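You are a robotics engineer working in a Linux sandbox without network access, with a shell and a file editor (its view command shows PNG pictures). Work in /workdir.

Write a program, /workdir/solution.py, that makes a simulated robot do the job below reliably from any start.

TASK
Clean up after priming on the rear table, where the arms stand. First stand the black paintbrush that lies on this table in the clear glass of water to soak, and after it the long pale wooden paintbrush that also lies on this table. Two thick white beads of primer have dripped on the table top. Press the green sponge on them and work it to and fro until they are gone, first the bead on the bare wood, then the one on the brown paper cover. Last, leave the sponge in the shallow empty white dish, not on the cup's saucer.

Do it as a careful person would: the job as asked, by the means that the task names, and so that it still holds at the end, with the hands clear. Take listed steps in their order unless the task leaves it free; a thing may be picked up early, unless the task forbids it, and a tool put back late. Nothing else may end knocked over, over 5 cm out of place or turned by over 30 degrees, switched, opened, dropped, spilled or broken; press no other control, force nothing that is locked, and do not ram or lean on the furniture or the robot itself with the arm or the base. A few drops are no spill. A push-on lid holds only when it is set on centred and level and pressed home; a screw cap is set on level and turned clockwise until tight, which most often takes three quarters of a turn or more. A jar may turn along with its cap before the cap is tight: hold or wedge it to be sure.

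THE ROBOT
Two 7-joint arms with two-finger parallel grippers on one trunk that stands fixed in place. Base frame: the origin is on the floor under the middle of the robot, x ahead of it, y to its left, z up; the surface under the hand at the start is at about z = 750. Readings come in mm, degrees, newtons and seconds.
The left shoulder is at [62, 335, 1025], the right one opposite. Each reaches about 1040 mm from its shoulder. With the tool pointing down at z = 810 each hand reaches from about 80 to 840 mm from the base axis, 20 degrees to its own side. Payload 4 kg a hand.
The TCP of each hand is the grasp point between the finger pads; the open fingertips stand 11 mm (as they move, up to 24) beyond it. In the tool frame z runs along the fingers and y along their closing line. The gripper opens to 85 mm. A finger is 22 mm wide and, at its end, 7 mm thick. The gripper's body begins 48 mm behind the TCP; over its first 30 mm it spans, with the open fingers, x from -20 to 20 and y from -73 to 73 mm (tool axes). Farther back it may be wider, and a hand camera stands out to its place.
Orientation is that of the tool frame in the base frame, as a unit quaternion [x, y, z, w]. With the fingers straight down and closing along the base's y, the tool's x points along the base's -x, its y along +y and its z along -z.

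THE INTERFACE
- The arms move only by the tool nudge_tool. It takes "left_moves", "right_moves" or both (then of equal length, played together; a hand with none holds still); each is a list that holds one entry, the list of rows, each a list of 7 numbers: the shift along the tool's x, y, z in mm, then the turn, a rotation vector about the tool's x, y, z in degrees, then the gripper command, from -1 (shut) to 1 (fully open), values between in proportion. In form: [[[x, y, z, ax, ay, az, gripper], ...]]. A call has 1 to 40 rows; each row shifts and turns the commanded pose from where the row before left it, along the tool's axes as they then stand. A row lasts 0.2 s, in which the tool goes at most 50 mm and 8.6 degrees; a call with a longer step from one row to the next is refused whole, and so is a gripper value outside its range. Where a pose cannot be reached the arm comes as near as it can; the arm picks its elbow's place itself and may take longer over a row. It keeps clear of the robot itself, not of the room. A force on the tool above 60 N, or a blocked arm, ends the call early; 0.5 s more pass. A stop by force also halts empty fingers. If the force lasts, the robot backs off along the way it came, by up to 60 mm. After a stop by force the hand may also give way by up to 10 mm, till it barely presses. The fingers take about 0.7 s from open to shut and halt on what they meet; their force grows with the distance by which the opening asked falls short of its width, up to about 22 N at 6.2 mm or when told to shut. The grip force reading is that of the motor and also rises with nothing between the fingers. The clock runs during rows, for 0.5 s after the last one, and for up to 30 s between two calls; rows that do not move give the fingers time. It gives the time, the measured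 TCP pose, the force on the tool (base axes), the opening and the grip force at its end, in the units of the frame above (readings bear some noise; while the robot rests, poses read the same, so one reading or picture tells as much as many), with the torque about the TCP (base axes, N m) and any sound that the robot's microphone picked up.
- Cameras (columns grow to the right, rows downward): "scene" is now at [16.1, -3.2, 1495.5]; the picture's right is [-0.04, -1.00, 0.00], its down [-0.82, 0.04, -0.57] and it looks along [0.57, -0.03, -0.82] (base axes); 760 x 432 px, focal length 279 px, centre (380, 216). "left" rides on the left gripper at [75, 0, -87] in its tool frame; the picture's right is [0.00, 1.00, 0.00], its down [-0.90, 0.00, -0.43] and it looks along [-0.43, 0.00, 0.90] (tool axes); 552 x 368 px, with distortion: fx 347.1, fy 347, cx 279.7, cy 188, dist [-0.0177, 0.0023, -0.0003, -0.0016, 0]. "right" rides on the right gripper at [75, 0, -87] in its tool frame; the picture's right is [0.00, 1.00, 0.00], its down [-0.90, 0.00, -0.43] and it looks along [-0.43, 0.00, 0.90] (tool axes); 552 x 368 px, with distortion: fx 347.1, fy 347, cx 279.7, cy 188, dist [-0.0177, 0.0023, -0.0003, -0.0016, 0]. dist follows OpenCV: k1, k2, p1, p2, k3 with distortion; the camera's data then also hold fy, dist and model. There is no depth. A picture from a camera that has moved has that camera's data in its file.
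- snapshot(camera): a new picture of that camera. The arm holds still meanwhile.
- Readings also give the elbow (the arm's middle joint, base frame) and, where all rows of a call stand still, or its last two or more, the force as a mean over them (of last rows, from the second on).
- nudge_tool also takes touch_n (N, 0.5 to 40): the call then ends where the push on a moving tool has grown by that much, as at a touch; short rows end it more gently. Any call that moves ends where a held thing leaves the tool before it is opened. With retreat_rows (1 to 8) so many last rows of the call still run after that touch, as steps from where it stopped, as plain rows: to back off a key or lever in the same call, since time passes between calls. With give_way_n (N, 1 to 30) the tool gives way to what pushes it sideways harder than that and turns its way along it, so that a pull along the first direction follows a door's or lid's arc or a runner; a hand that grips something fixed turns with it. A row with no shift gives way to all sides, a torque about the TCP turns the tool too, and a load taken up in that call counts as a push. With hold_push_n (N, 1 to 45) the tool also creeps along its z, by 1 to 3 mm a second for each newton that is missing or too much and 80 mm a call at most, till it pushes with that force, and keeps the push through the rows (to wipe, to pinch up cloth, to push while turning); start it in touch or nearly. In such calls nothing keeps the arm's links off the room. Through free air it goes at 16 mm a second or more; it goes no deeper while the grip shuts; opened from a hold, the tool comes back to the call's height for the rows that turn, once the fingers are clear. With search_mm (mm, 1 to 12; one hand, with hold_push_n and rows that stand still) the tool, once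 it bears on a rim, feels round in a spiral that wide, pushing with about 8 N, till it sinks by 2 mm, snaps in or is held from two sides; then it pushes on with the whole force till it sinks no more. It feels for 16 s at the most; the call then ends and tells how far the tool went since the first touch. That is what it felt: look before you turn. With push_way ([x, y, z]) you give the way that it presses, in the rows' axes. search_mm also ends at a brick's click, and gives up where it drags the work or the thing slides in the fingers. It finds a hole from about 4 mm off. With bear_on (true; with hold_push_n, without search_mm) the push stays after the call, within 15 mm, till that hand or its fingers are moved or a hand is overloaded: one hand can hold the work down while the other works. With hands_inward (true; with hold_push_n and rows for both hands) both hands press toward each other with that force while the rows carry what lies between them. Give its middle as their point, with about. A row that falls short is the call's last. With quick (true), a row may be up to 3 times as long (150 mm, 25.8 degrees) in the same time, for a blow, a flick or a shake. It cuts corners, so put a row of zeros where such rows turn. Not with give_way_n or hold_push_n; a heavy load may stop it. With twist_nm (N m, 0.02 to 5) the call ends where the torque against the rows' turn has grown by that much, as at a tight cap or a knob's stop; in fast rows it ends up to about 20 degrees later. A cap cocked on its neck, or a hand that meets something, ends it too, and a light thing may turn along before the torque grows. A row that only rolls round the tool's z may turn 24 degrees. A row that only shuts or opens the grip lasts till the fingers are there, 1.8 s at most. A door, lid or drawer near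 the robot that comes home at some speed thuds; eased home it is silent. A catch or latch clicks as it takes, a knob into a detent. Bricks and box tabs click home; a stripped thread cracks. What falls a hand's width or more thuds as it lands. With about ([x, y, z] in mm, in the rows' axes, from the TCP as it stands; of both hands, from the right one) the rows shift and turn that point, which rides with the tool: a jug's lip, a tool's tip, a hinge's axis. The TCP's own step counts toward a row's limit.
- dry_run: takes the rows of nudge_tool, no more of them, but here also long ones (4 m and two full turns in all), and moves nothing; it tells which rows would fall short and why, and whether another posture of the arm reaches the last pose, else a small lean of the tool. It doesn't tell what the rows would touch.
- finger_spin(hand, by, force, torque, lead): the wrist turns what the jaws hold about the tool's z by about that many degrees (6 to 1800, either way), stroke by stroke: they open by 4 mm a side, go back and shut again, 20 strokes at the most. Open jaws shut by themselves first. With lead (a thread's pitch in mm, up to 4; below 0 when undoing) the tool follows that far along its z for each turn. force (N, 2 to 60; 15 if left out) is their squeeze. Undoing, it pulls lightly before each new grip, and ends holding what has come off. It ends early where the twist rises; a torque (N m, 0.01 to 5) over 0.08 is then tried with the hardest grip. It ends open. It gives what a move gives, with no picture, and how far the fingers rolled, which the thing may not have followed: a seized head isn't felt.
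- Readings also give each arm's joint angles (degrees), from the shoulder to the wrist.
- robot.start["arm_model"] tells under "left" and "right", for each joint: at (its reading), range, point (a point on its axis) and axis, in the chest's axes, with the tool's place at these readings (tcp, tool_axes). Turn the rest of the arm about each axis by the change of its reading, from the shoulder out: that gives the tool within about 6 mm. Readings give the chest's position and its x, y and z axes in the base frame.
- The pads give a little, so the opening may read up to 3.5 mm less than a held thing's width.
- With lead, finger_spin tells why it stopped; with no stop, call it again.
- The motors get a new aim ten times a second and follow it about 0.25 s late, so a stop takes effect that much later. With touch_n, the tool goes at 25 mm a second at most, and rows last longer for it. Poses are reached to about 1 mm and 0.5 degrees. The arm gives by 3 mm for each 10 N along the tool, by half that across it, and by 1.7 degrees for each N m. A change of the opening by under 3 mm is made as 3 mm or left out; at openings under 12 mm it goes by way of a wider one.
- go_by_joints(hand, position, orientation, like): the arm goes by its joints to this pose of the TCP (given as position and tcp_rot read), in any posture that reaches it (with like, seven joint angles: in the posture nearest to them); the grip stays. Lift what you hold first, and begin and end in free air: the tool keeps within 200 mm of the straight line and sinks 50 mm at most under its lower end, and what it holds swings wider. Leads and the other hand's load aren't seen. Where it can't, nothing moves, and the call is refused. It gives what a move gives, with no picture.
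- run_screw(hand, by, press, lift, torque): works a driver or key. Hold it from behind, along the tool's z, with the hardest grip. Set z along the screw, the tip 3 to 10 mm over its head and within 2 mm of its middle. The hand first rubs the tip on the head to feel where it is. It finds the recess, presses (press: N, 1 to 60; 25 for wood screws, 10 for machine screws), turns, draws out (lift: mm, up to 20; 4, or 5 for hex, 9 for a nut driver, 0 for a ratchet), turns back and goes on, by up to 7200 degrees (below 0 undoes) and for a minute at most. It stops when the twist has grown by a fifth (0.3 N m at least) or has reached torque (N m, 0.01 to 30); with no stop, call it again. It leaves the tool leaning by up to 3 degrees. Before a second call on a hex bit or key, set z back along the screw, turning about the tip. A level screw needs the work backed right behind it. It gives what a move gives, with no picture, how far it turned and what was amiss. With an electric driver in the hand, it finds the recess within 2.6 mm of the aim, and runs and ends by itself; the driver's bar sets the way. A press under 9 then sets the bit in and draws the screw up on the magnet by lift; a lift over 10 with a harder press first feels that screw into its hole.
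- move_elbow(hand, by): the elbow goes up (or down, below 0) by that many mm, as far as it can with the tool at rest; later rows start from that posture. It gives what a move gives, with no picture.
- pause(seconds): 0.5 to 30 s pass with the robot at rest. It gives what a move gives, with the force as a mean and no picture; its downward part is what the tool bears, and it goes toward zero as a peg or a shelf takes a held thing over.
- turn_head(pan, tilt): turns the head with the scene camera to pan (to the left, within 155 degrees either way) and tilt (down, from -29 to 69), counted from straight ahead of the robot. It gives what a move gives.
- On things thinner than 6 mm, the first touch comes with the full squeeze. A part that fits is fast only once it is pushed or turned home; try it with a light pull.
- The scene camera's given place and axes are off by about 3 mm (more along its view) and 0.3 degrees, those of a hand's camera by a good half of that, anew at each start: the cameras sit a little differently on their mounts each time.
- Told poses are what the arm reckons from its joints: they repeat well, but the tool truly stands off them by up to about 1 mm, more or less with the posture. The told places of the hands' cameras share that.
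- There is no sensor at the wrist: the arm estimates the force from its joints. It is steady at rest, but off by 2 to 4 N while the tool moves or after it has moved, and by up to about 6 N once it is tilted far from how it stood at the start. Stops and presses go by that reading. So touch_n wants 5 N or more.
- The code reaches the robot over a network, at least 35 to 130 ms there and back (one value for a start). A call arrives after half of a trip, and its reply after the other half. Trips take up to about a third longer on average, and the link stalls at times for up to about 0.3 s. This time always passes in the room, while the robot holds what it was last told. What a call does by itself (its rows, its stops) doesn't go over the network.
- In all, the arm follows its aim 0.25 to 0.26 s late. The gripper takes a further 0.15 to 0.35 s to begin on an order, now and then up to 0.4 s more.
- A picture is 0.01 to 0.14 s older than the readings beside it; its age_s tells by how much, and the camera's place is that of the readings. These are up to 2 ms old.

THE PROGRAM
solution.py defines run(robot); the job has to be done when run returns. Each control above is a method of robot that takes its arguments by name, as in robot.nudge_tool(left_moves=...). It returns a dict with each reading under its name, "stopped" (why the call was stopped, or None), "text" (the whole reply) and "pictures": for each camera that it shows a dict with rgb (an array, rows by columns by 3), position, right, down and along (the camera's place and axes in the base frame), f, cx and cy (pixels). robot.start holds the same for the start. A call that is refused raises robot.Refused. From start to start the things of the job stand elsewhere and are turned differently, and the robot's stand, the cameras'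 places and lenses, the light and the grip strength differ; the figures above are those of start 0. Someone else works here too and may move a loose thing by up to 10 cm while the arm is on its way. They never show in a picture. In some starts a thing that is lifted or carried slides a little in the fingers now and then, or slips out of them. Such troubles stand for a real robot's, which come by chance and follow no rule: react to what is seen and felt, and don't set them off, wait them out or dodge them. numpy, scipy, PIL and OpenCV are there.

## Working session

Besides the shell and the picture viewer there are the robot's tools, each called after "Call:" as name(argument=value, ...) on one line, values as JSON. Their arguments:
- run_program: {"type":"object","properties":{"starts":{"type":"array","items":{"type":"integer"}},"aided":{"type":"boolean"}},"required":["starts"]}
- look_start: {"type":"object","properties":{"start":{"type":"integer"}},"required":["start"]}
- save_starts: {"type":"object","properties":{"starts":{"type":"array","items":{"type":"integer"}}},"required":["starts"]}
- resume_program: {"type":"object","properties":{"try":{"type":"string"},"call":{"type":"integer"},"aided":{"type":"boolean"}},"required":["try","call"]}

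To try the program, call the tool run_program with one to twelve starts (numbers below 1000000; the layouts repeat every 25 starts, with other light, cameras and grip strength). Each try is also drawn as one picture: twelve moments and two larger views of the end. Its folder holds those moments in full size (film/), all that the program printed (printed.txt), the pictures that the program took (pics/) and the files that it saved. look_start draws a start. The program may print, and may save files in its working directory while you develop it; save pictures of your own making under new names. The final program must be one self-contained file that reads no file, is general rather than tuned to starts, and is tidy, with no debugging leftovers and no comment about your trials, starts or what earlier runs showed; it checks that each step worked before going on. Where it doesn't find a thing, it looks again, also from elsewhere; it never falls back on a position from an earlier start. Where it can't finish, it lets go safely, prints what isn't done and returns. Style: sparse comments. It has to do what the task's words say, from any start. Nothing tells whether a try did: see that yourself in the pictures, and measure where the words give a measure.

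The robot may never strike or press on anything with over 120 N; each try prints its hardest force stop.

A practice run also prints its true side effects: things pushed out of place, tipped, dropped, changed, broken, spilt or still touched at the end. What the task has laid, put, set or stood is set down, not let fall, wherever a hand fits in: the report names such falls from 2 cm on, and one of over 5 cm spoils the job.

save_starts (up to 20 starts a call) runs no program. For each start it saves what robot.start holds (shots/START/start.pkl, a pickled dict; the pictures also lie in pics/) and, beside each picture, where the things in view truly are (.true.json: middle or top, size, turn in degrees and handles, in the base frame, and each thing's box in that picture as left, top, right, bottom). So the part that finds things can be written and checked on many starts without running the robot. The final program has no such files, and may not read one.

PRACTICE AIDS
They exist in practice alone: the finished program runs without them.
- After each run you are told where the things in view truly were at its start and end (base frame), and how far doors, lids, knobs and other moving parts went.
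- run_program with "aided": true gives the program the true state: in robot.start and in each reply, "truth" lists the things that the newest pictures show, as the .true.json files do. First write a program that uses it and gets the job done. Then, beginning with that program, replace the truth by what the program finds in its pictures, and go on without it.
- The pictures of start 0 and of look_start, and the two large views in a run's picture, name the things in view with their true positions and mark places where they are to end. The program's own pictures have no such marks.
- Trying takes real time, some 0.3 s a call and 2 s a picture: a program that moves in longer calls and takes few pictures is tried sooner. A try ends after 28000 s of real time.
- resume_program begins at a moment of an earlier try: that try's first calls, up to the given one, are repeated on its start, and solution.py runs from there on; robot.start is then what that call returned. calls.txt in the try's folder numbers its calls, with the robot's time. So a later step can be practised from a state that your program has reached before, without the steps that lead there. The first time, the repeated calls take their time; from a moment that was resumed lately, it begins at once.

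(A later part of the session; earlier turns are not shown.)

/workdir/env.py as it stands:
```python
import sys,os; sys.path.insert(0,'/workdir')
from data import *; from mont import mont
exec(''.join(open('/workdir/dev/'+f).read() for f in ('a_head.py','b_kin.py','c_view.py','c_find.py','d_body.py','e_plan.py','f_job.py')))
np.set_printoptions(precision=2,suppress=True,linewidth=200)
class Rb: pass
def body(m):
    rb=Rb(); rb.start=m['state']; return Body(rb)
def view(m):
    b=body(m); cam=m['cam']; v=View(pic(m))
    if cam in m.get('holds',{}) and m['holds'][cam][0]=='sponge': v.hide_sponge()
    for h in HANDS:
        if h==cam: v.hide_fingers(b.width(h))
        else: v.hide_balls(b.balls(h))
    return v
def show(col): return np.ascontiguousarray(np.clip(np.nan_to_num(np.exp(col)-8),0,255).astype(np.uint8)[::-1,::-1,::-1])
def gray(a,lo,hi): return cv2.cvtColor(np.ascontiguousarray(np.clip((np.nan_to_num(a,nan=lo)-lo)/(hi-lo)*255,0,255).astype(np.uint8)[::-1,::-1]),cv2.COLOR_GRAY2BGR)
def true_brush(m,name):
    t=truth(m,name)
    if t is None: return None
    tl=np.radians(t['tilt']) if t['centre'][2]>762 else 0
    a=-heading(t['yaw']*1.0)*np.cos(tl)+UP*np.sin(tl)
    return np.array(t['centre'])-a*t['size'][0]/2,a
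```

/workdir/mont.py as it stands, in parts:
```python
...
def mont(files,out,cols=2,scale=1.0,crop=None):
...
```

View /workdir/view/a.png

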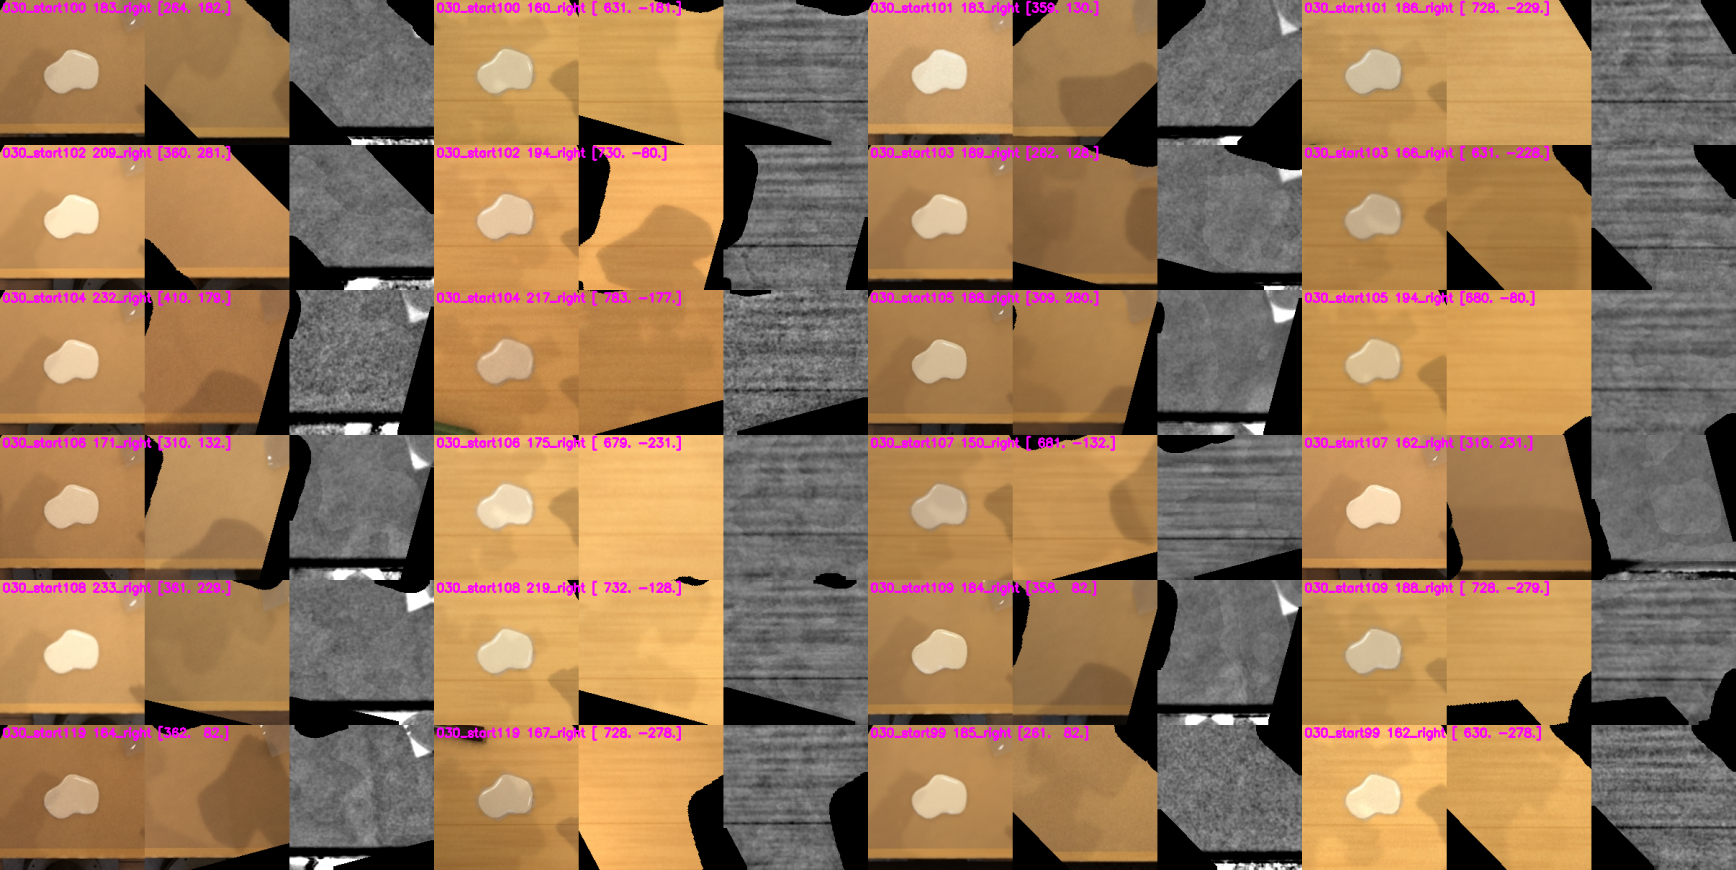

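View /workdir/runs/030_start104/film.png

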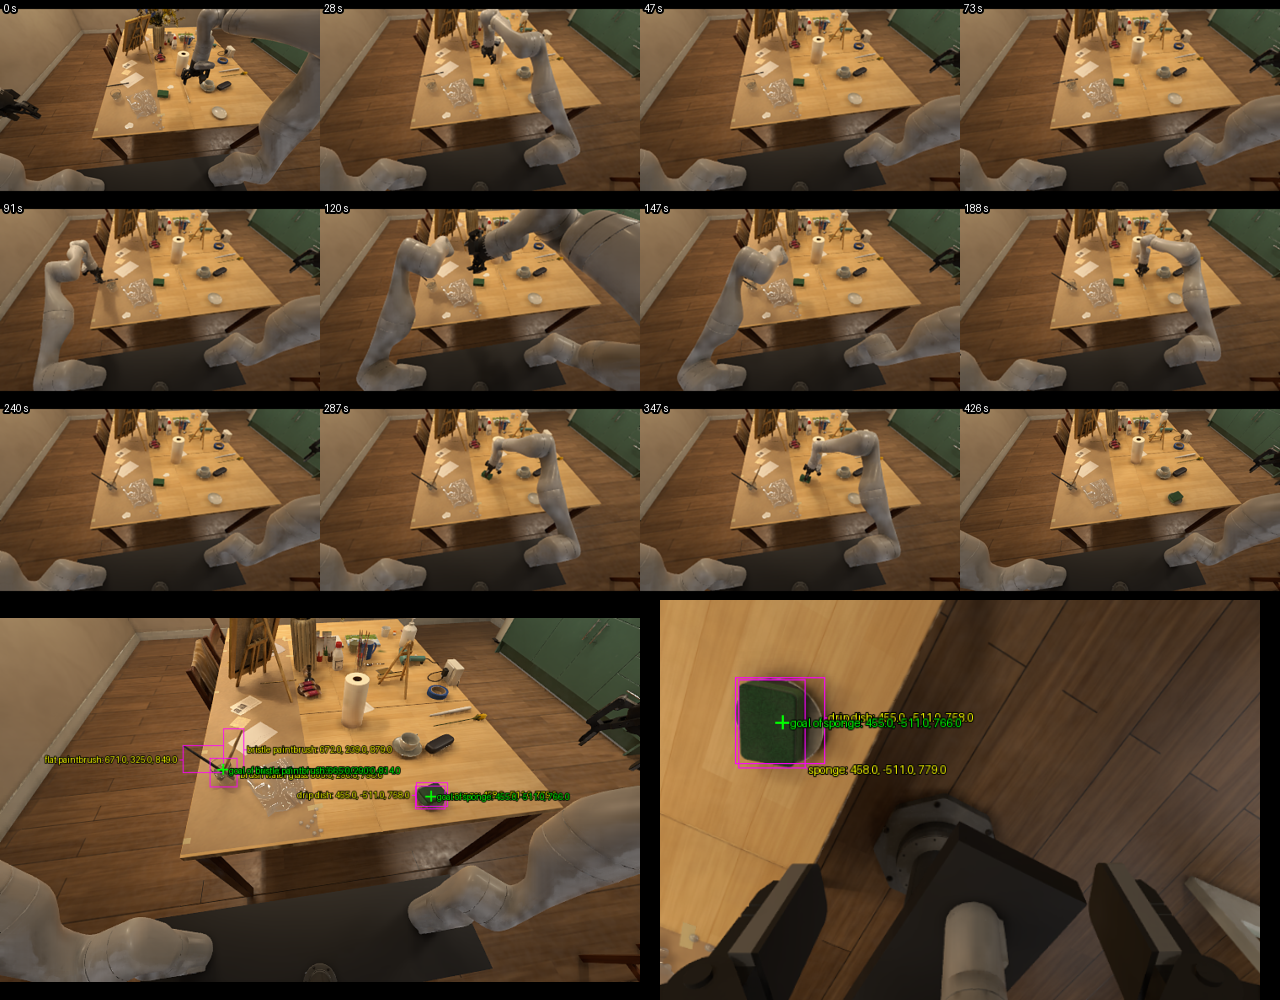

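Call:
run_program(starts=[110,111,112,113,114,115,116,117,118,120,121,122])

```text
start 110: the program ran to its end; ended at 362 s after 177 calls; force stops 0; side effects: none; picture: runs/031_start110/film.png
truly, at the start (base frame, mm): flat paintbrush middle [730.0, 128.0, 755.0], turned -70.0 degrees; brush water glass middle [739.0, 421.0, 796.0], turned -3.0 degrees; bristle paintbrush middle [490.0, -199.0, 756.0], turned 172.0 degrees; sponge middle [396.0, -77.0, 766.0]; drip dish middle [498.0, -379.0, 758.0], turned 9.0 degrees; plastic wrapping film middle [508.0, 130.0, 754.0], its own corners [[670.0, 76.0, 758.0], [592.0, 279.0, 754.0], [354.0, 174.0, 762.0], [425.0, 21.0, 782.0]], 90% lying open; glass pebble middle [317.0, 14.0, 753.0], turned 170.0 degrees
truly, at the end (base frame, mm): flat paintbrush middle [737.0, 456.0, 849.0], turned -89.0 degrees; brush water glass middle [739.0, 421.0, 796.0], turned -3.0 degrees; bristle paintbrush middle [757.0, 371.0, 880.0], turned 122.0 degrees; sponge middle [500.0, -379.0, 779.0]; drip dish middle [498.0, -379.0, 758.0], turned 9.0 degrees
truly, parts that move: easel prop leg turns from 0 (shut) to 43 (open) degrees: 42.7 at the start, 42.7 to 42.7 on the way, 42.7 at the end; glasses case lid turns from 0 (shut) to 95 (open) degrees: -0 at the start, -0 to -0 on the way, -0 at the end
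Done: find the two beads
Done: stand the black brush in the glass
Done: stand the pale brush in the glass
Done: wipe the bead off the wood
Done: wipe the bead off the paper
Done: leave the sponge in the dish
Done: check the brushes and clear the hands

start 111: the program ran to its end; ended at 392 s after 186 calls; force stops 0; side effects: none; picture: runs/031_start111/film.png
truly, at the start (base frame, mm): flat paintbrush middle [746.0, 338.0, 755.0], turned 72.0 degrees; brush water glass middle [355.0, 294.0, 796.0], turned 44.0 degrees; bristle paintbrush middle [467.0, -287.0, 756.0], turned -134.0 degrees; sponge middle [275.0, -328.0, 766.0]; drip dish middle [306.0, -575.0, 758.0], turned 42.0 degrees; plastic wrapping film middle [458.0, 80.0, 754.0], its own corners [[620.0, 26.0, 758.0], [542.0, 229.0, 754.0], [304.0, 124.0, 762.0], [375.0, -29.0, 782.0]], 90% lying open
truly, at the end (base frame, mm): flat paintbrush middle [355.0, 330.0, 850.0], turned -98.0 degrees; brush water glass middle [355.0, 294.0, 796.0], turned 44.0 degrees; bristle paintbrush middle [369.0, 344.0, 875.0], turned -95.0 degrees; sponge middle [308.0, -574.0, 779.0]; drip dish middle [306.0, -575.0, 758.0], turned 42.0 degrees
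truly, parts that move: glasses case lid turns from 0 (shut) to 95 (open) degrees: -0 at the start, -0 to -0 on the way, -0 at the end; easel prop leg turns from 0 (shut) to 43 (open) degrees: 42.7 at the start, 42.7 to 42.7 on the way, 42.7 at the end
Done: find the two beads
Done: stand the black brush in the glass
Done: stand the pale brush in the glass
Done: wipe the bead off the wood
Done: wipe the bead off the paper
Done: leave the sponge in the dish
Done: check the brushes and clear the hands

start 112: the program ran to its end; ended at 349 s after 171 calls; force stops 0; side effects: none; picture: runs/031_start112/film.png
truly, at the start (base frame, mm): flat paintbrush middle [516.0, 266.0, 755.0], turned -4.0 degrees; brush water glass middle [707.0, 363.0, 796.0], turned 69.0 degrees; bristle paintbrush middle [548.0, -306.0, 756.0], turned 72.0 degrees; sponge middle [541.0, -100.0, 766.0]; drip dish middle [385.0, -431.0, 758.0], turned 150.0 degrees; plastic wrapping film middle [508.0, 80.0, 754.0], its own corners [[670.0, 26.0, 758.0], [592.0, 230.0, 754.0], [354.0, 124.0, 762.0], [425.0, -29.0, 782.0]], 90% lying open
truly, at the end (base frame, mm): flat paintbrush middle [718.0, 330.0, 849.0], turned 107.0 degrees; brush water glass middle [707.0, 363.0, 796.0], turned 69.0 degrees; bristle paintbrush middle [687.0, 410.0, 875.0], turned -78.0 degrees; sponge middle [387.0, -429.0, 779.0]; drip dish middle [385.0, -431.0, 758.0], turned 150.0 degrees
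truly, parts that move: glasses case lid turns from 0 (shut) to 95 (open) degrees: -0 at the start, -0 to -0 on the way, -0 at the end; easel prop leg turns from 0 (shut) to 43 (open) degrees: 42.7 at the start, 42.7 to 42.7 on the way, 42.7 at the end
Done: find the two beads
Done: stand the black brush in the glass
Done: stand the pale brush in the glass
Done: wipe the bead off the wood
Done: wipe the bead off the paper
Done: leave the sponge in the dish
Done: check the brushes and clear the hands

start 113: the program ran to its end; ended at 458 s after 223 calls; force stops 0; side effects: none; picture: runs/031_start113/film.png
truly, at the start (base frame, mm): flat paintbrush middle [821.0, 321.0, 755.0], turned -38.0 degrees; brush water glass middle [661.0, 344.0, 796.0], turned -26.0 degrees; bristle paintbrush middle [676.0, -356.0, 756.0], turned 35.0 degrees; sponge middle [376.0, -189.0, 766.0]; drip dish middle [476.0, -494.0, 758.0], turned 73.0 degrees; plastic wrapping film middle [558.0, 80.0, 754.0], its own corners [[720.0, 26.0, 758.0], [642.0, 230.0, 754.0], [404.0, 124.0, 762.0], [475.0, -29.0, 782.0]], 90% lying open
truly, at the end (base frame, mm): flat paintbrush middle [667.0, 379.0, 849.0], turned -96.0 degrees; brush water glass middle [661.0, 344.0, 796.0], turned -26.0 degrees; bristle paintbrush middle [697.0, 308.0, 875.0], turned 146.0 degrees; sponge middle [478.0, -491.0, 779.0]; drip dish middle [476.0, -494.0, 758.0], turned 73.0 degrees
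truly, parts that move: glasses case lid turns from 0 (shut) to 95 (open) degrees: -0 at the start, -0 to -0 on the way, -0 at the end; easel prop leg turns from 0 (shut) to 43 (open) degrees: 42.7 at the start, 42.7 to 42.7 on the way, 42.7 at the end
Done: find the two beads
Trouble: the fingers missed the black brush: they read 0.0 mm
Trouble: what was held slipped out of the fingers
Trouble: the fingers missed the black brush: they read 0.0 mm
Done: stand the black brush in the glass
Done: stand the pale brush in the glass
Done: wipe the bead off the wood
Done: wipe the bead off the paper
Done: leave the sponge in the dish
Done: check the brushes and clear the hands

start 114: the program ran to its end; ended at 289 s after 161 calls; force stops 0; side effects: none; picture: runs/031_start114/film.png
truly, at the start (base frame, mm): flat paintbrush middle [682.0, 292.0, 755.0], turned 176.0 degrees; brush water glass middle [438.0, 301.0, 796.0], turned 104.0 degrees; bristle paintbrush middle [515.0, -347.0, 756.0], turned -171.0 degrees; sponge middle [487.0, -182.0, 766.0]; drip dish middle [381.0, -517.0, 758.0], turned 31.0 degrees; plastic wrapping film middle [508.0, 30.0, 754.0], its own corners [[670.0, -24.0, 758.0], [592.0, 180.0, 754.0], [354.0, 74.0, 762.0], [425.0, -79.0, 782.0]], 90% lying open
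truly, at the end (base frame, mm): flat paintbrush middle [453.0, 333.0, 849.0], turned -116.0 degrees; brush water glass middle [438.0, 301.0, 796.0], turned 104.0 degrees; bristle paintbrush middle [468.0, 341.0, 879.0], turned -112.0 degrees; sponge middle [381.0, -515.0, 779.0]; drip dish middle [381.0, -517.0, 758.0], turned 31.0 degrees
truly, parts that move: glasses case lid turns from 0 (shut) to 95 (open) degrees: -0 at the start, -0 to -0 on the way, -0 at the end; easel prop leg turns from 0 (shut) to 43 (open) degrees: 42.7 at the start, 42.7 to 42.7 on the way, 42.7 at the end
Done: find the two beads
Done: stand the black brush in the glass
Done: stand the pale brush in the glass
Done: wipe the bead off the wood
Done: wipe the bead off the paper
Done: leave the sponge in the dish
Done: check the brushes and clear the hands

start 115: the program ran to its end; ended at 383 s after 181 calls; force stops 0; side effects: none; picture: runs/031_start115/film.png
truly, at the start (base frame, mm): flat paintbrush middle [836.0, 16.0, 755.0], turned 21.0 degrees; brush water glass middle [558.0, 353.0, 796.0], turned -12.0 degrees; bristle paintbrush middle [594.0, -194.0, 756.0], turned 87.0 degrees; sponge middle [489.0, -64.0, 766.0]; drip dish middle [332.0, -477.0, 758.0], turned -94.0 degrees; plastic wrapping film middle [508.0, 130.0, 754.0], its own corners [[670.0, 76.0, 758.0], [592.0, 280.0, 754.0], [354.0, 174.0, 762.0], [425.0, 21.0, 782.0]], 90% lying open
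truly, at the end (base frame, mm): flat paintbrush middle [545.0, 320.0, 849.0], turned 73.0 degrees; brush water glass middle [558.0, 353.0, 796.0], turned -12.0 degrees; bristle paintbrush middle [591.0, 392.0, 875.0], turned -120.0 degrees; sponge middle [332.0, -471.0, 778.0]; drip dish middle [333.0, -475.0, 758.0], turned -94.0 degrees
truly, parts that move: easel prop leg turns from 0 (shut) to 43 (open) degrees: 42.7 at the start, 42.7 to 42.7 on the way, 42.7 at the end; glasses case lid turns from 0 (shut) to 95 (open) degrees: -0 at the start, -0 to -0 on the way, -0 at the end
Done: find the two beads
Done: stand the black brush in the glass
Done: stand the pale brush in the glass
Done: wipe the bead off the wood
Done: wipe the bead off the paper
Done: leave the sponge in the dish
Done: check the brushes and clear the hands

start 116: the program ran to its end; ended at 367 s after 178 calls; force stops 0; side effects: none; picture: runs/031_start116/film.png
truly, at the start (base frame, mm): flat paintbrush middle [551.0, -112.0, 755.0], turned 177.0 degrees; brush water glass middle [435.0, 258.0, 796.0], turned -25.0 degrees; bristle paintbrush middle [464.0, -301.0, 756.0], turned 87.0 degrees; sponge middle [383.0, -146.0, 766.0]; drip dish middle [313.0, -286.0, 758.0], turned 120.0 degrees; plastic wrapping film middle [458.0, 30.0, 754.0], its own corners [[620.0, -24.0, 758.0], [542.0, 180.0, 754.0], [304.0, 74.0, 762.0], [375.0, -79.0, 782.0]], 90% lying open; coffee cup middle [598.0, -583.0, 783.0], turned -55.0 degrees
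truly, at the end (base frame, mm): flat paintbrush middle [425.0, 292.0, 849.0], turned -72.0 degrees; brush water glass middle [435.0, 258.0, 796.0], turned -25.0 degrees; bristle paintbrush middle [473.0, 224.0, 876.0], turned 149.0 degrees; sponge middle [317.0, -289.0, 779.0]; drip dish middle [313.0, -286.0, 758.0], turned 120.0 degrees
truly, parts that move: glasses case lid turns from 0 (shut) to 95 (open) degrees: -0 at the start, -0 to -0 on the way, -0 at the end; easel prop leg turns from 0 (shut) to 43 (open) degrees: 42.7 at the start, 42.7 to 42.7 on the way, 42.7 at the end
Done: find the two beads
Done: stand the black brush in the glass
Done: stand the pale brush in the glass
Done: wipe the bead off the wood
Done: wipe the bead off the paper
Done: leave the sponge in the dish
Done: check the brushes and clear the hands

start 117: the program ran to its end; ended at 366 s after 174 calls; force stops 0; side effects: none; picture: runs/031_start117/film.png
truly, at the start (base frame, mm): flat paintbrush middle [748.0, 360.0, 755.0], turned 30.0 degrees; brush water glass middle [571.0, 351.0, 796.0], turned 159.0 degrees; bristle paintbrush middle [562.0, -231.0, 756.0], turned 90.0 degrees; sponge middle [491.0, -101.0, 766.0]; drip dish middle [467.0, -546.0, 758.0], turned 92.0 degrees; plastic wrapping film middle [558.0, 80.0, 754.0], its own corners [[720.0, 26.0, 758.0], [642.0, 229.0, 754.0], [404.0, 124.0, 762.0], [475.0, -29.0, 782.0]], 90% lying open
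truly, at the end (base frame, mm): flat paintbrush middle [580.0, 317.0, 849.0], turned 101.0 degrees; brush water glass middle [571.0, 351.0, 796.0], turned 159.0 degrees; bristle paintbrush middle [588.0, 399.0, 874.0], turned -118.0 degrees; sponge middle [464.0, -543.0, 778.0]; drip dish middle [467.0, -545.0, 758.0], turned 92.0 degrees
truly, parts that move: glasses case lid turns from 0 (shut) to 95 (open) degrees: -0 at the start, -0 to -0 on the way, -0 at the end; easel prop leg turns from 0 (shut) to 43 (open) degrees: 42.7 at the start, 42.7 to 42.7 on the way, 42.7 at the end
Done: find the two beads
Done: stand the black brush in the glass
Done: stand the pale brush in the glass
Done: wipe the bead off the wood
Done: wipe the bead off the paper
Done: leave the sponge in the dish
Done: check the brushes and clear the hands

start 118: the program ran to its end; ended at 352 s after 168 calls; force stops 0; side effects: none; picture: runs/031_start118/film.png
truly, at the start (base frame, mm): flat paintbrush middle [816.0, -53.0, 755.0], turned 68.0 degrees; brush water glass middle [681.0, 281.0, 796.0], turned 30.0 degrees; bristle paintbrush middle [531.0, -425.0, 756.0], turned 2.0 degrees; sponge middle [474.0, -340.0, 766.0]; drip dish middle [389.0, -551.0, 758.0], turned -20.0 degrees; plastic wrapping film middle [558.0, -20.0, 754.0], its own corners [[720.0, -74.0, 758.0], [642.0, 130.0, 754.0], [404.0, 24.0, 762.0], [475.0, -129.0, 782.0]], 90% lying open
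truly, at the end (base frame, mm): flat paintbrush middle [709.0, 260.0, 850.0], turned 150.0 degrees; brush water glass middle [681.0, 281.0, 796.0], turned 30.0 degrees; bristle paintbrush middle [642.0, 317.0, 878.0], turned -36.0 degrees; sponge middle [388.0, -554.0, 779.0]; drip dish middle [389.0, -552.0, 758.0], turned -20.0 degrees
truly, parts that move: easel prop leg turns from 0 (shut) to 43 (open) degrees: 42.7 at the start, 42.7 to 42.7 on the way, 42.7 at the end; glasses case lid turns from 0 (shut) to 95 (open) degrees: -0 at the start, -0 to -0 on the way, -0 at the end
Done: find the two beads
Done: stand the black brush in the glass
Done: stand the pale brush in the glass
Done: wipe the bead off the wood
Done: wipe the bead off the paper
Done: leave the sponge in the dish
Done: check the brushes and clear the hands

start 120: the program ran to its end; ended at 423 s after 220 calls; force stops 0; side effects: none; picture: runs/031_start120/film.png
truly, at the start (base frame, mm): flat paintbrush middle [802.0, -121.0, 755.0], turned -160.0 degrees; brush water glass middle [612.0, 298.0, 796.0], turned 106.0 degrees; bristle paintbrush middle [577.0, -299.0, 756.0], turned -91.0 degrees; sponge middle [445.0, -363.0, 766.0]; drip dish middle [378.0, -574.0, 758.0], turned 29.0 degrees; plastic wrapping film middle [508.0, 30.0, 754.0], its own corners [[670.0, -24.0, 758.0], [592.0, 179.0, 754.0], [354.0, 74.0, 762.0], [425.0, -79.0, 782.0]], 90% lying open; glass pebble middle [369.0, -111.0, 753.0], turned 90.0 degrees; coffee cup middle [648.0, -583.0, 783.0], turned -55.0 degrees; saucer middle [641.0, -573.0, 760.0], turned 90.0 degrees
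truly, at the end (base frame, mm): flat paintbrush middle [616.0, 333.0, 849.0], turned -91.0 degrees; brush water glass middle [612.0, 298.0, 796.0], turned 106.0 degrees; bristle paintbrush middle [640.0, 255.0, 876.0], turned 131.0 degrees; sponge middle [377.0, -580.0, 778.0]; drip dish middle [378.0, -574.0, 758.0], turned 28.0 degrees
truly, parts that move: easel prop leg turns from 0 (shut) to 43 (open) degrees: 42.7 at the start, 42.7 to 42.7 on the way, 42.7 at the end; glasses case lid turns from 0 (shut) to 95 (open) degrees: -0 at the start, -0 to -0 on the way, -0 at the end
Done: find the two beads
Done: stand the black brush in the glass
Trouble: what was held slipped out of the fingers
Done: stand the pale brush in the glass
Done: wipe the bead off the wood
Done: wipe the bead off the paper
Done: leave the sponge in the dish
Done: check the brushes and clear the hands

start 121: the program ran to its end; ended at 389 s after 194 calls; force stops 0; side effects: none; picture: runs/031_start121/film.png
truly, at the start (base frame, mm): flat paintbrush middle [722.0, 11.0, 755.0], turned -131.0 degrees; brush water glass middle [408.0, 246.0, 796.0], turned 76.0 degrees; bristle paintbrush middle [485.0, -512.0, 756.0], turned 94.0 degrees; sponge middle [280.0, -303.0, 766.0]; drip dish middle [339.0, -478.0, 758.0], turned -144.0 degrees; plastic wrapping film middle [458.0, 30.0, 754.0], its own corners [[620.0, -24.0, 758.0], [542.0, 180.0, 754.0], [304.0, 74.0, 762.0], [375.0, -79.0, 782.0]], 90% lying open; coffee cup middle [598.0, -583.0, 783.0], turned -55.0 degrees; saucer middle [591.0, -573.0, 760.0], turned 90.0 degrees; pencil sketch middle [770.0, 140.0, 750.0], its own corners [[889.0, 106.0, 750.0], [747.0, 261.0, 750.0], [651.0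, 173.0, 750.0], [793.0, 18.0, 750.0]], 100% lying open
truly, at the end (base frame, mm): flat paintbrush middle [439.0, 263.0, 849.0], turned -147.0 degrees; brush water glass middle [408.0, 246.0, 796.0], turned 76.0 degrees; bristle paintbrush middle [358.0, 245.0, 875.0], turned 10.0 degrees; sponge middle [342.0, -476.0, 779.0]; drip dish middle [339.0, -478.0, 758.0], turned -144.0 degrees
truly, parts that move: easel prop leg turns from 0 (shut) to 43 (open) degrees: 42.7 at the start, 42.7 to 42.7 on the way, 42.7 at the end; glasses case lid turns from 0 (shut) to 95 (open) degrees: -0 at the start, -0 to -0 on the way, -0 at the end
Done: find the two beads
Done: stand the black brush in the glass
Done: stand the pale brush in the glass
Done: wipe the bead off the wood
Done: wipe the bead off the paper
Done: leave the sponge in the dish
Done: check the brushes and clear the hands

start 122: the program ran to its end; ended at 340 s after 173 calls; force stops 0; side effects: none; picture: runs/031_start122/film.png
truly, at the start (base frame, mm): flat paintbrush middle [751.0, 224.0, 755.0], turned -174.0 degrees; brush water glass middle [611.0, 321.0, 796.0], turned 103.0 degrees; bristle paintbrush middle [673.0, -378.0, 756.0], turned -171.0 degrees; sponge middle [346.0, -355.0, 766.0]; drip dish middle [500.0, -586.0, 758.0], turned 30.0 degrees; plastic wrapping film middle [558.0, 30.0, 754.0], its own corners [[720.0, -24.0, 758.0], [642.0, 180.0, 754.0], [404.0, 74.0, 762.0], [475.0, -79.0, 782.0]], 90% lying open
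truly, at the end (base frame, mm): flat paintbrush middle [613.0, 356.0, 849.0], turned -92.0 degrees; brush water glass middle [611.0, 321.0, 796.0], turned 103.0 degrees; bristle paintbrush middle [632.0, 275.0, 875.0], turned 124.0 degrees; sponge middle [500.0, -589.0, 778.0]; drip dish middle [500.0, -586.0, 758.0], turned 30.0 degrees
truly, parts that move: glasses case lid turns from 0 (shut) to 95 (open) degrees: -0 at the start, -0 to -0 on the way, -0 at the end; easel prop leg turns from 0 (shut) to 43 (open) degrees: 42.7 at the start, 42.7 to 42.7 on the way, 42.7 at the end
Done: find the two beads
Done: stand the black brush in the glass
Done: stand the pale brush in the glass
Done: wipe the bead off the wood
Done: wipe the bead off the paper
Done: leave the sponge in the dish
Done: check the brushes and clear the hands
```

```bash
cd /workdir; python verify.py 'runs/031*'
```

```text
(no output)
```

View /workdir/view/a.png

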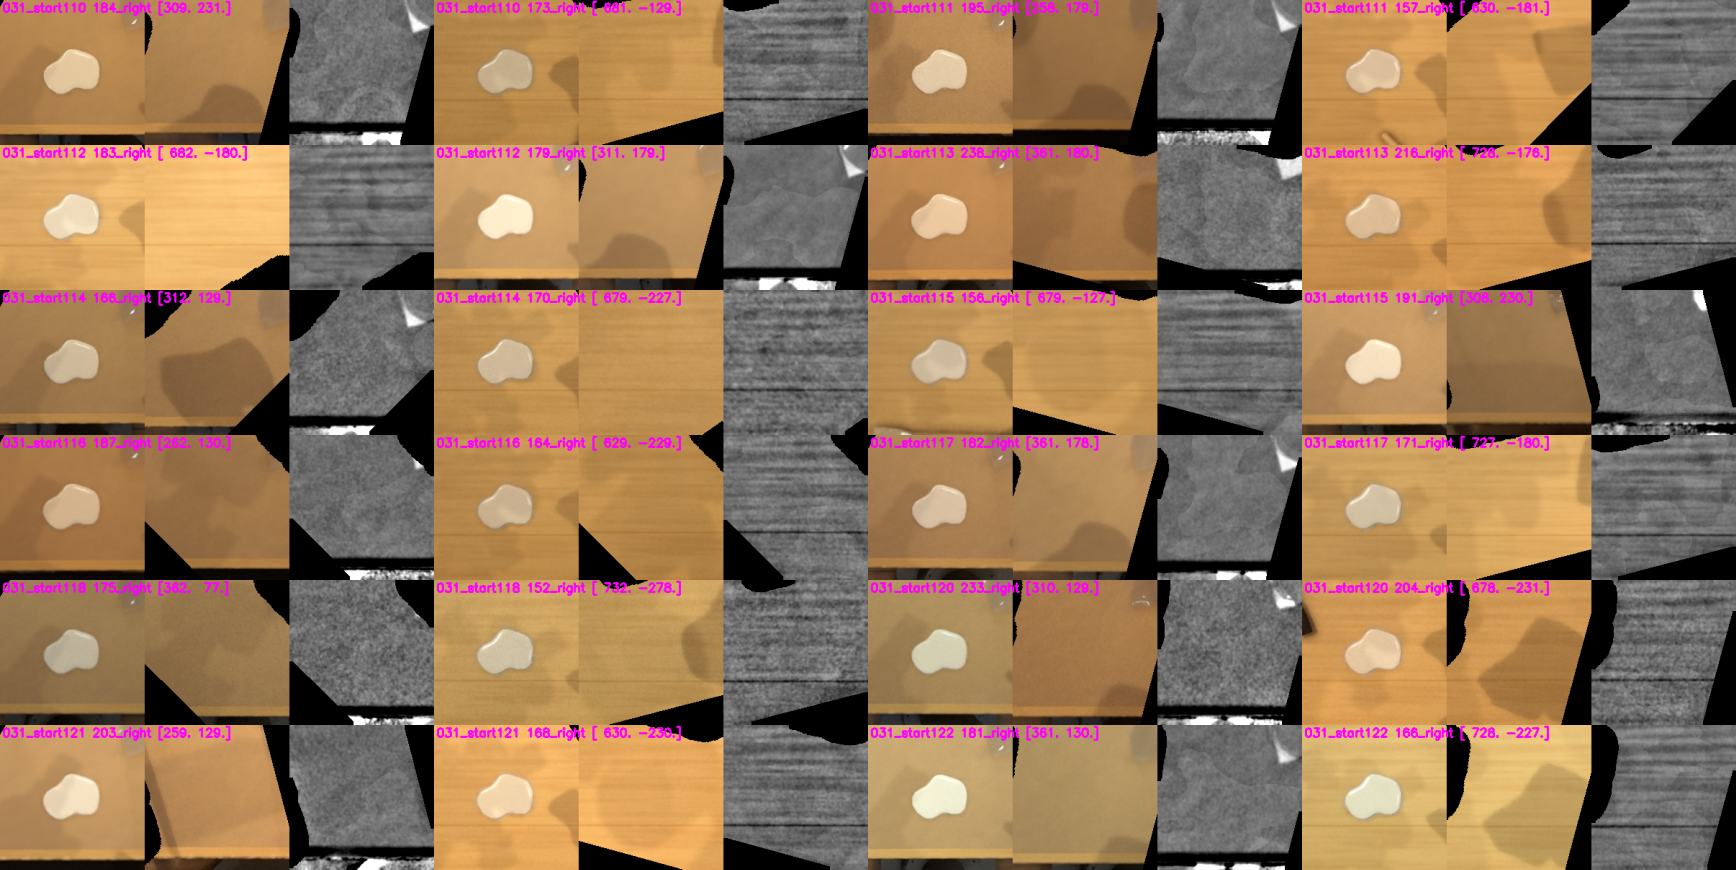

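```bash
cd /workdir; sed -n 7,20p runs/027_start13/log.txt | cut -c1-260; sed -n 18,95p runs/031_start113/calls.txt | tr '\n' ';'; ls runs/031_start113/pics | grep png | tr '\n' ' '; grep -l "fingers missed" runs/*/printed.txt; grep -h -B3 "fingers missed" runs/0{08,09,1}*/log.txt | cut -c1-220
```

```text
#19 t=37 confirm glass guess (0.38 [668.3 344.2 841. ] -180/0) -> (0.68 [661.9 343.  841. ] -180/0) true [661.0, 344.0, 796.0] -26.0 [750.0, 842.0]
#22 t=39 confirm black brush guess (0.79 [834.8 316.7 755.5] -37/0) -> (0.79 [823.2 319.6 755.5] -38/0) true [821.0, 321.0, 755.0] -38.0 [748.0, 763.0]
#22 t=39 pick left 10 {'for_glass': True} none
#24 t=45 pick right 10 {'for_glass': True} none
#30 t=56 feel [pick] left 4.1 F [-1.1, -1.2, 0.2] touch
Trouble: the fingers missed the black brush: they read 0.0 mm
#38 t=69 survey False roll [ 927.1 -314.1  975. ]
#41 t=74 confirm black brush guess (0.79 [823.2 319.6 755.5] -38/0) -> (0.78 [823.9 321.  755.5] -39/0) true [822.0, 323.0, 755.0] -39.0 [748.0, 763.0]
#41 t=74 pick left 10 {'for_glass': True} none
#43 t=79 pick right 10 {'for_glass': True} none
#49 t=91 feel [pick] left 3.9 F [-0.7, -1.4, 1.2] touch
#50 t=93 pick left 10 {'for_glass': False} z [ 16.  -12.7 -97.9] y 0 fit 0.73 tip [122.6   0.5  47.7] w 10.4 true [822.0, 322.0, 756.0] -37.0 [746.0, 766.0]
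#54 t=106 feel [lay_down] left 1.1 F [0.0, -0.1, 1.3] 
#60 t=116 survey False roll [ 926.9 -315.6  975. ]
18 41.5 s nudge_tool;19 41.6 s snapshot;20 42.2 s dry_run;21 44.2 s nudge_tool;22 44.3 s snapshot;23 45.9 s dry_run;24 49.7 s nudge_tool;25 49.8 s snapshot;26 51.8 s nudge_tool;27 53.5 s nudge_tool;28 56.7 s nudge_tool;29 58.5 s nudge_tool;30 60.2 s pause;31 62.2 s nudge_tool;32 64.2 s nudge_tool;33 64.4 s dry_run;34 69.4 s nudge_tool;35 70.5 s turn_head;36 70.6 s snapshot;37 71.7 s dry_run;38 75.8 s nudge_tool;39 75.9 s snapshot;40 77.5 s dry_run;41 81.3 s nudge_tool;42 81.5 s snapshot;43 83.3 s nudge_tool;44 85.7 s nudge_tool;45 88.8 s nudge_tool;46 90.5 s nudge_tool;47 92.1 s pause;48 94.0 s nudge_tool;49 96.0 s nudge_tool;50 96.1 s dry_run;51 100.4 s nudge_tool;52 101.5 s turn_head;53 101.6 s snapshot;54 102.5 s dry_run;55 106.7 s nudge_tool;56 106.8 s snapshot;57 108.3 s dry_run;58 111.3 s nudge_tool;59 111.5 s snapshot;60 113.3 s nudge_tool;61 115.0 s nudge_tool;62 117.7 s nudge_tool;63 119.3 s nudge_tool;64 120.9 s pause;65 123.2 s nudge_tool;66 125.2 s nudge_tool;67 125.4 s dry_run;68 129.6 s nudge_tool;69 130.7 s turn_head;70 130.8 s snapshot;71 131.8 s dry_run;72 136.3 s nudge_tool;73 136.4 s snapshot;74 138.1 s dry_run;75 141.1 s nudge_tool;76 141.2 s snapshot;77 143.1 s nudge_tool;78 144.7 s nudge_tool;79 147.5 s nudge_tool;80 149.1 s nudge_tool;81 149.3 s dry_run;82 155.1 s nudge_tool;83 155.2 s snapshot;84 155.4 s dry_run;85 161.0 s nudge_tool;86 163.3 s nudge_tool;87 163.8 s dry_run;88 165.2 s nudge_tool;89 169.2 s nudge_tool;90 169.7 s dry_run;91 177.3 s nudge_tool;92 177.4 s snapshot;93 184.3 s nudge_tool;94 184.4 s snapshot;95 186.3 s nudge_tool;000_left.png 000_right.png 000_scene.png 008_scene.png 011_left.png 018_right.png 024_left.png 028_left.png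 032_left.png 046_scene.png 050_left.png 054_left.png 068_scene.png 071_left.png 075_left.png 089_scene.png 092_left.png 096_left.png 104_right.png 116_right.png 118_right.png 129_left.png 132_left.png 138_right.png 142_right.png 150_left.png 160_left.png 162_left.png 173_left.png 176_left.png 180_scene.png 183_right.png 186_right.png 189_right.png 193_right.png 204_right.png 216_right.png 227_right.png 238_right.png 241_right.png 244_right.png 252_right.png 257_left.png 260_left.png runs/007_start4/printed.txt
runs/008_start10/printed.txt
runs/008_start11/printed.txt
runs/009_start34/printed.txt
runs/011_start51/printed.txt
runs/024_start1/printed.txt
runs/026_start12/printed.txt
runs/027_start13/printed.txt
runs/031_start113/printed.txt
#59 t=114 confirm pale brush guess (0.70 [ 493.2 -202.4  755.5] 172/0) -> (0.81 [ 490.3 -199.4  755.5] 172/0) true [490.0, -199.0, 756.0] 172.0 [748.0, 764.0]
  #63 MOVED bristle paintbrush [490.0, -199.0, 756.0] -> [403.0, -176.0, 756.0] 172.0 172.0 pick:pale soak:pale
#65 t=131 feel [pick] left 12.2 F [0.5, 2.0, 1.8] touch
Trouble: the fingers missed the pale brush: they read 0.0 mm
--
#54 t=118 confirm pale brush guess (0.63 [ 464.7 -290.5  755.5] -134/0) -> (0.91 [ 470.3 -285.   755.5] -134/0) true [467.0, -287.0, 756.0] -134.0 [748.0, 764.0]
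  #58 MOVED bristle paintbrush [467.0, -287.0, 756.0] -> [557.0, -273.0, 756.0] -134.0 -134.0 pick:pale soak:pale
#60 t=130 feel [pick] left 4.2 F [-0.6, 0.8, -0.7] touch
Trouble: the fingers missed the pale brush: they read 0.0 mm
--
#82 t=153 confirm pale brush guess (0.58 [ 619.1 -432.4  755.5] 12/0) -> (0.81 [ 607.  -430.2  755.5] 12/0) true [608.0, -431.0, 756.0] 12.0 [748.0, 764.0]
  #86 MOVED bristle paintbrush [608.0, -431.0, 756.0] -> [654.0, -482.0, 756.0] 12.0 11.0 pick:pale soak:pale
#88 t=167 feel [pick] left 4.1 F [-0.1, -0.4, 3.0] touch
Trouble: the fingers missed the pale brush: they read 0.0 mm
--
#59 t=118 confirm pale brush guess (0.65 [ 658.2 -360.   755.5] -178/0) -> (0.86 [ 649.7 -361.1  755.5] -179/0) true [651.0, -361.0, 756.0] -179.0 [748.0, 764.0]
  #63 MOVED bristle paintbrush [651.0, -361.0, 756.0] -> [577.0, -399.0, 756.0] -179.0 -178.0 pick:pale soak:pale
#65 t=132 feel [pick] left 3.2 F [-1.6, 0.2, 5.9] 
Trouble: the fingers missed the pale brush: they read 0.0 mm
```

```bash
cd /workdir; cat > /tmp/m.py <<'E'
import sys; sys.path.insert(0,'/workdir')
import cv2; from mont import mont
fs=['031_start113/pics/'+n for n in ('008_scene','028_left','032_left','050_left','054_left','071_left','075_left','092_left','096_left')]
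ims=[]
for f in fs:
    im=cv2.resize(cv2.imread('/workdir/runs/'+f+'.png'),(552,368)); cv2.putText(im,f,(3,16),0,0.55,(255,0,255),2); ims.append(im)
mont(ims,'/workdir/view/a.png',3,1)
E
python /tmp/m.py; grep -h "pick " runs/0*_start{13,38,63}/log.txt | grep -v none | cut -c1-200;  grep -h "feel \[pick" runs/0*_start{13,38,63}/log.txt | cut -c1-200
```

```text
#29 t=57 pick left 10 {'for_glass': True} z [ 15.7 -12.4 -98. ] y 0 fit 0.72 tip [140.7  -0.3  49.8] w 9.6 true [820.0, 320.0, 756.0] -38.0 [746.0, 767.0]
#67 t=132 pick right 10 {'for_glass': True} z [   0.    0. -100.] y 0 fit 0.66 tip [157.9  -1.5  17.8] w 12.8 true [676.0, -355.0, 756.0] 36.0 [748.0, 764.0]
#50 t=93 pick left 10 {'for_glass': False} z [ 16.  -12.7 -97.9] y 0 fit 0.73 tip [122.6   0.5  47.7] w 10.4 true [822.0, 322.0, 756.0] -37.0 [746.0, 766.0]
#75 t=144 pick right 10 {'for_glass': True} z [ 63.  -16.6 -75.8] y 9 fit 0.63 tip [151.4   0.6 154.7] w 8.4 true [558.0, -63.0, 755.0] -9.0 [748.0, 762.0]
#104 t=189 pick left 10 {'for_glass': True} z [  -0.8   -0.3 -100. ] y 0 fit 0.71 tip [143.6  -0.4  18.8] w 10.7 true [519.0, -56.0, 755.0] -9.0 [748.0, 762.0]
#144 t=286 pick right 10 {'for_glass': True} z [ 51.9  37.5 -76.8] y -0 fit 0.70 tip [180.3   0.9 175.4] w 9.9 true [676.0, -356.0, 756.0] 35.0 [748.0, 764.0]
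#47 t=90 pick left 10 {'for_glass': True} z [ 16.1 -13.  -97.8] y 0 fit 0.70 tip [139.4  -0.2  51. ] w 9.6 true [821.0, 322.0, 756.0] -39.0 [746.0, 766.0]
#103 t=206 pick right 10 {'for_glass': True} z [  -0.4    0.1 -100. ] y -0 fit 0.55 tip [156.8   0.1  18.4] w 12.8 true [676.0, -355.0, 756.0] 36.0 [748.0, 764.0]
#34 t=67 pick left 10 {'for_glass': True} z [ 16.5 -13.2 -97.7] y 0 fit 0.69 tip [139.8   0.3  52.1] w 9.6 true [821.0, 322.0, 756.0] -37.0 [746.0, 766.0]
#71 t=144 pick right 10 {'for_glass': True} z [  -0.    -0.6 -100. ] y 1 fit 0.57 tip [158.1  -1.   18.8] w 12.8 true [678.0, -358.0, 756.0] 35.0 [748.0, 764.0]
#28 t=55 feel [pick] left 4.1 F [-0.7, -0.4, 0.4] touch
#66 t=130 feel [pick] left 3.0 F [-0.4, 0.0, 0.4] touch
#30 t=56 feel [pick] left 4.1 F [-1.1, -1.2, 0.2] touch
#49 t=91 feel [pick] left 3.9 F [-0.7, -1.4, 1.2] touch
#69 t=134 feel [pick] left 2.1 F [-3.9, 0.4, 3.3] 
#98 t=179 feel [pick] left 5.0 F [0.7, -1.1, 0.8] touch
#137 t=265 feel [pick] left 2.6 F [-1.2, 1.0, 0.5] touch
#41 t=76 feel [pick] left 3.8 F [0.8, -1.9, 2.3] touch
#97 t=191 feel [pick] left 4.2 F [2.7, -0.2, 0.8] touch
#28 t=52 feel [pick] left 4.0 F [-1.2, -0.9, 3.3] touch
#65 t=132 feel [pick] left 4.5 F [1.4, -0.3, 1.3] touch
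```

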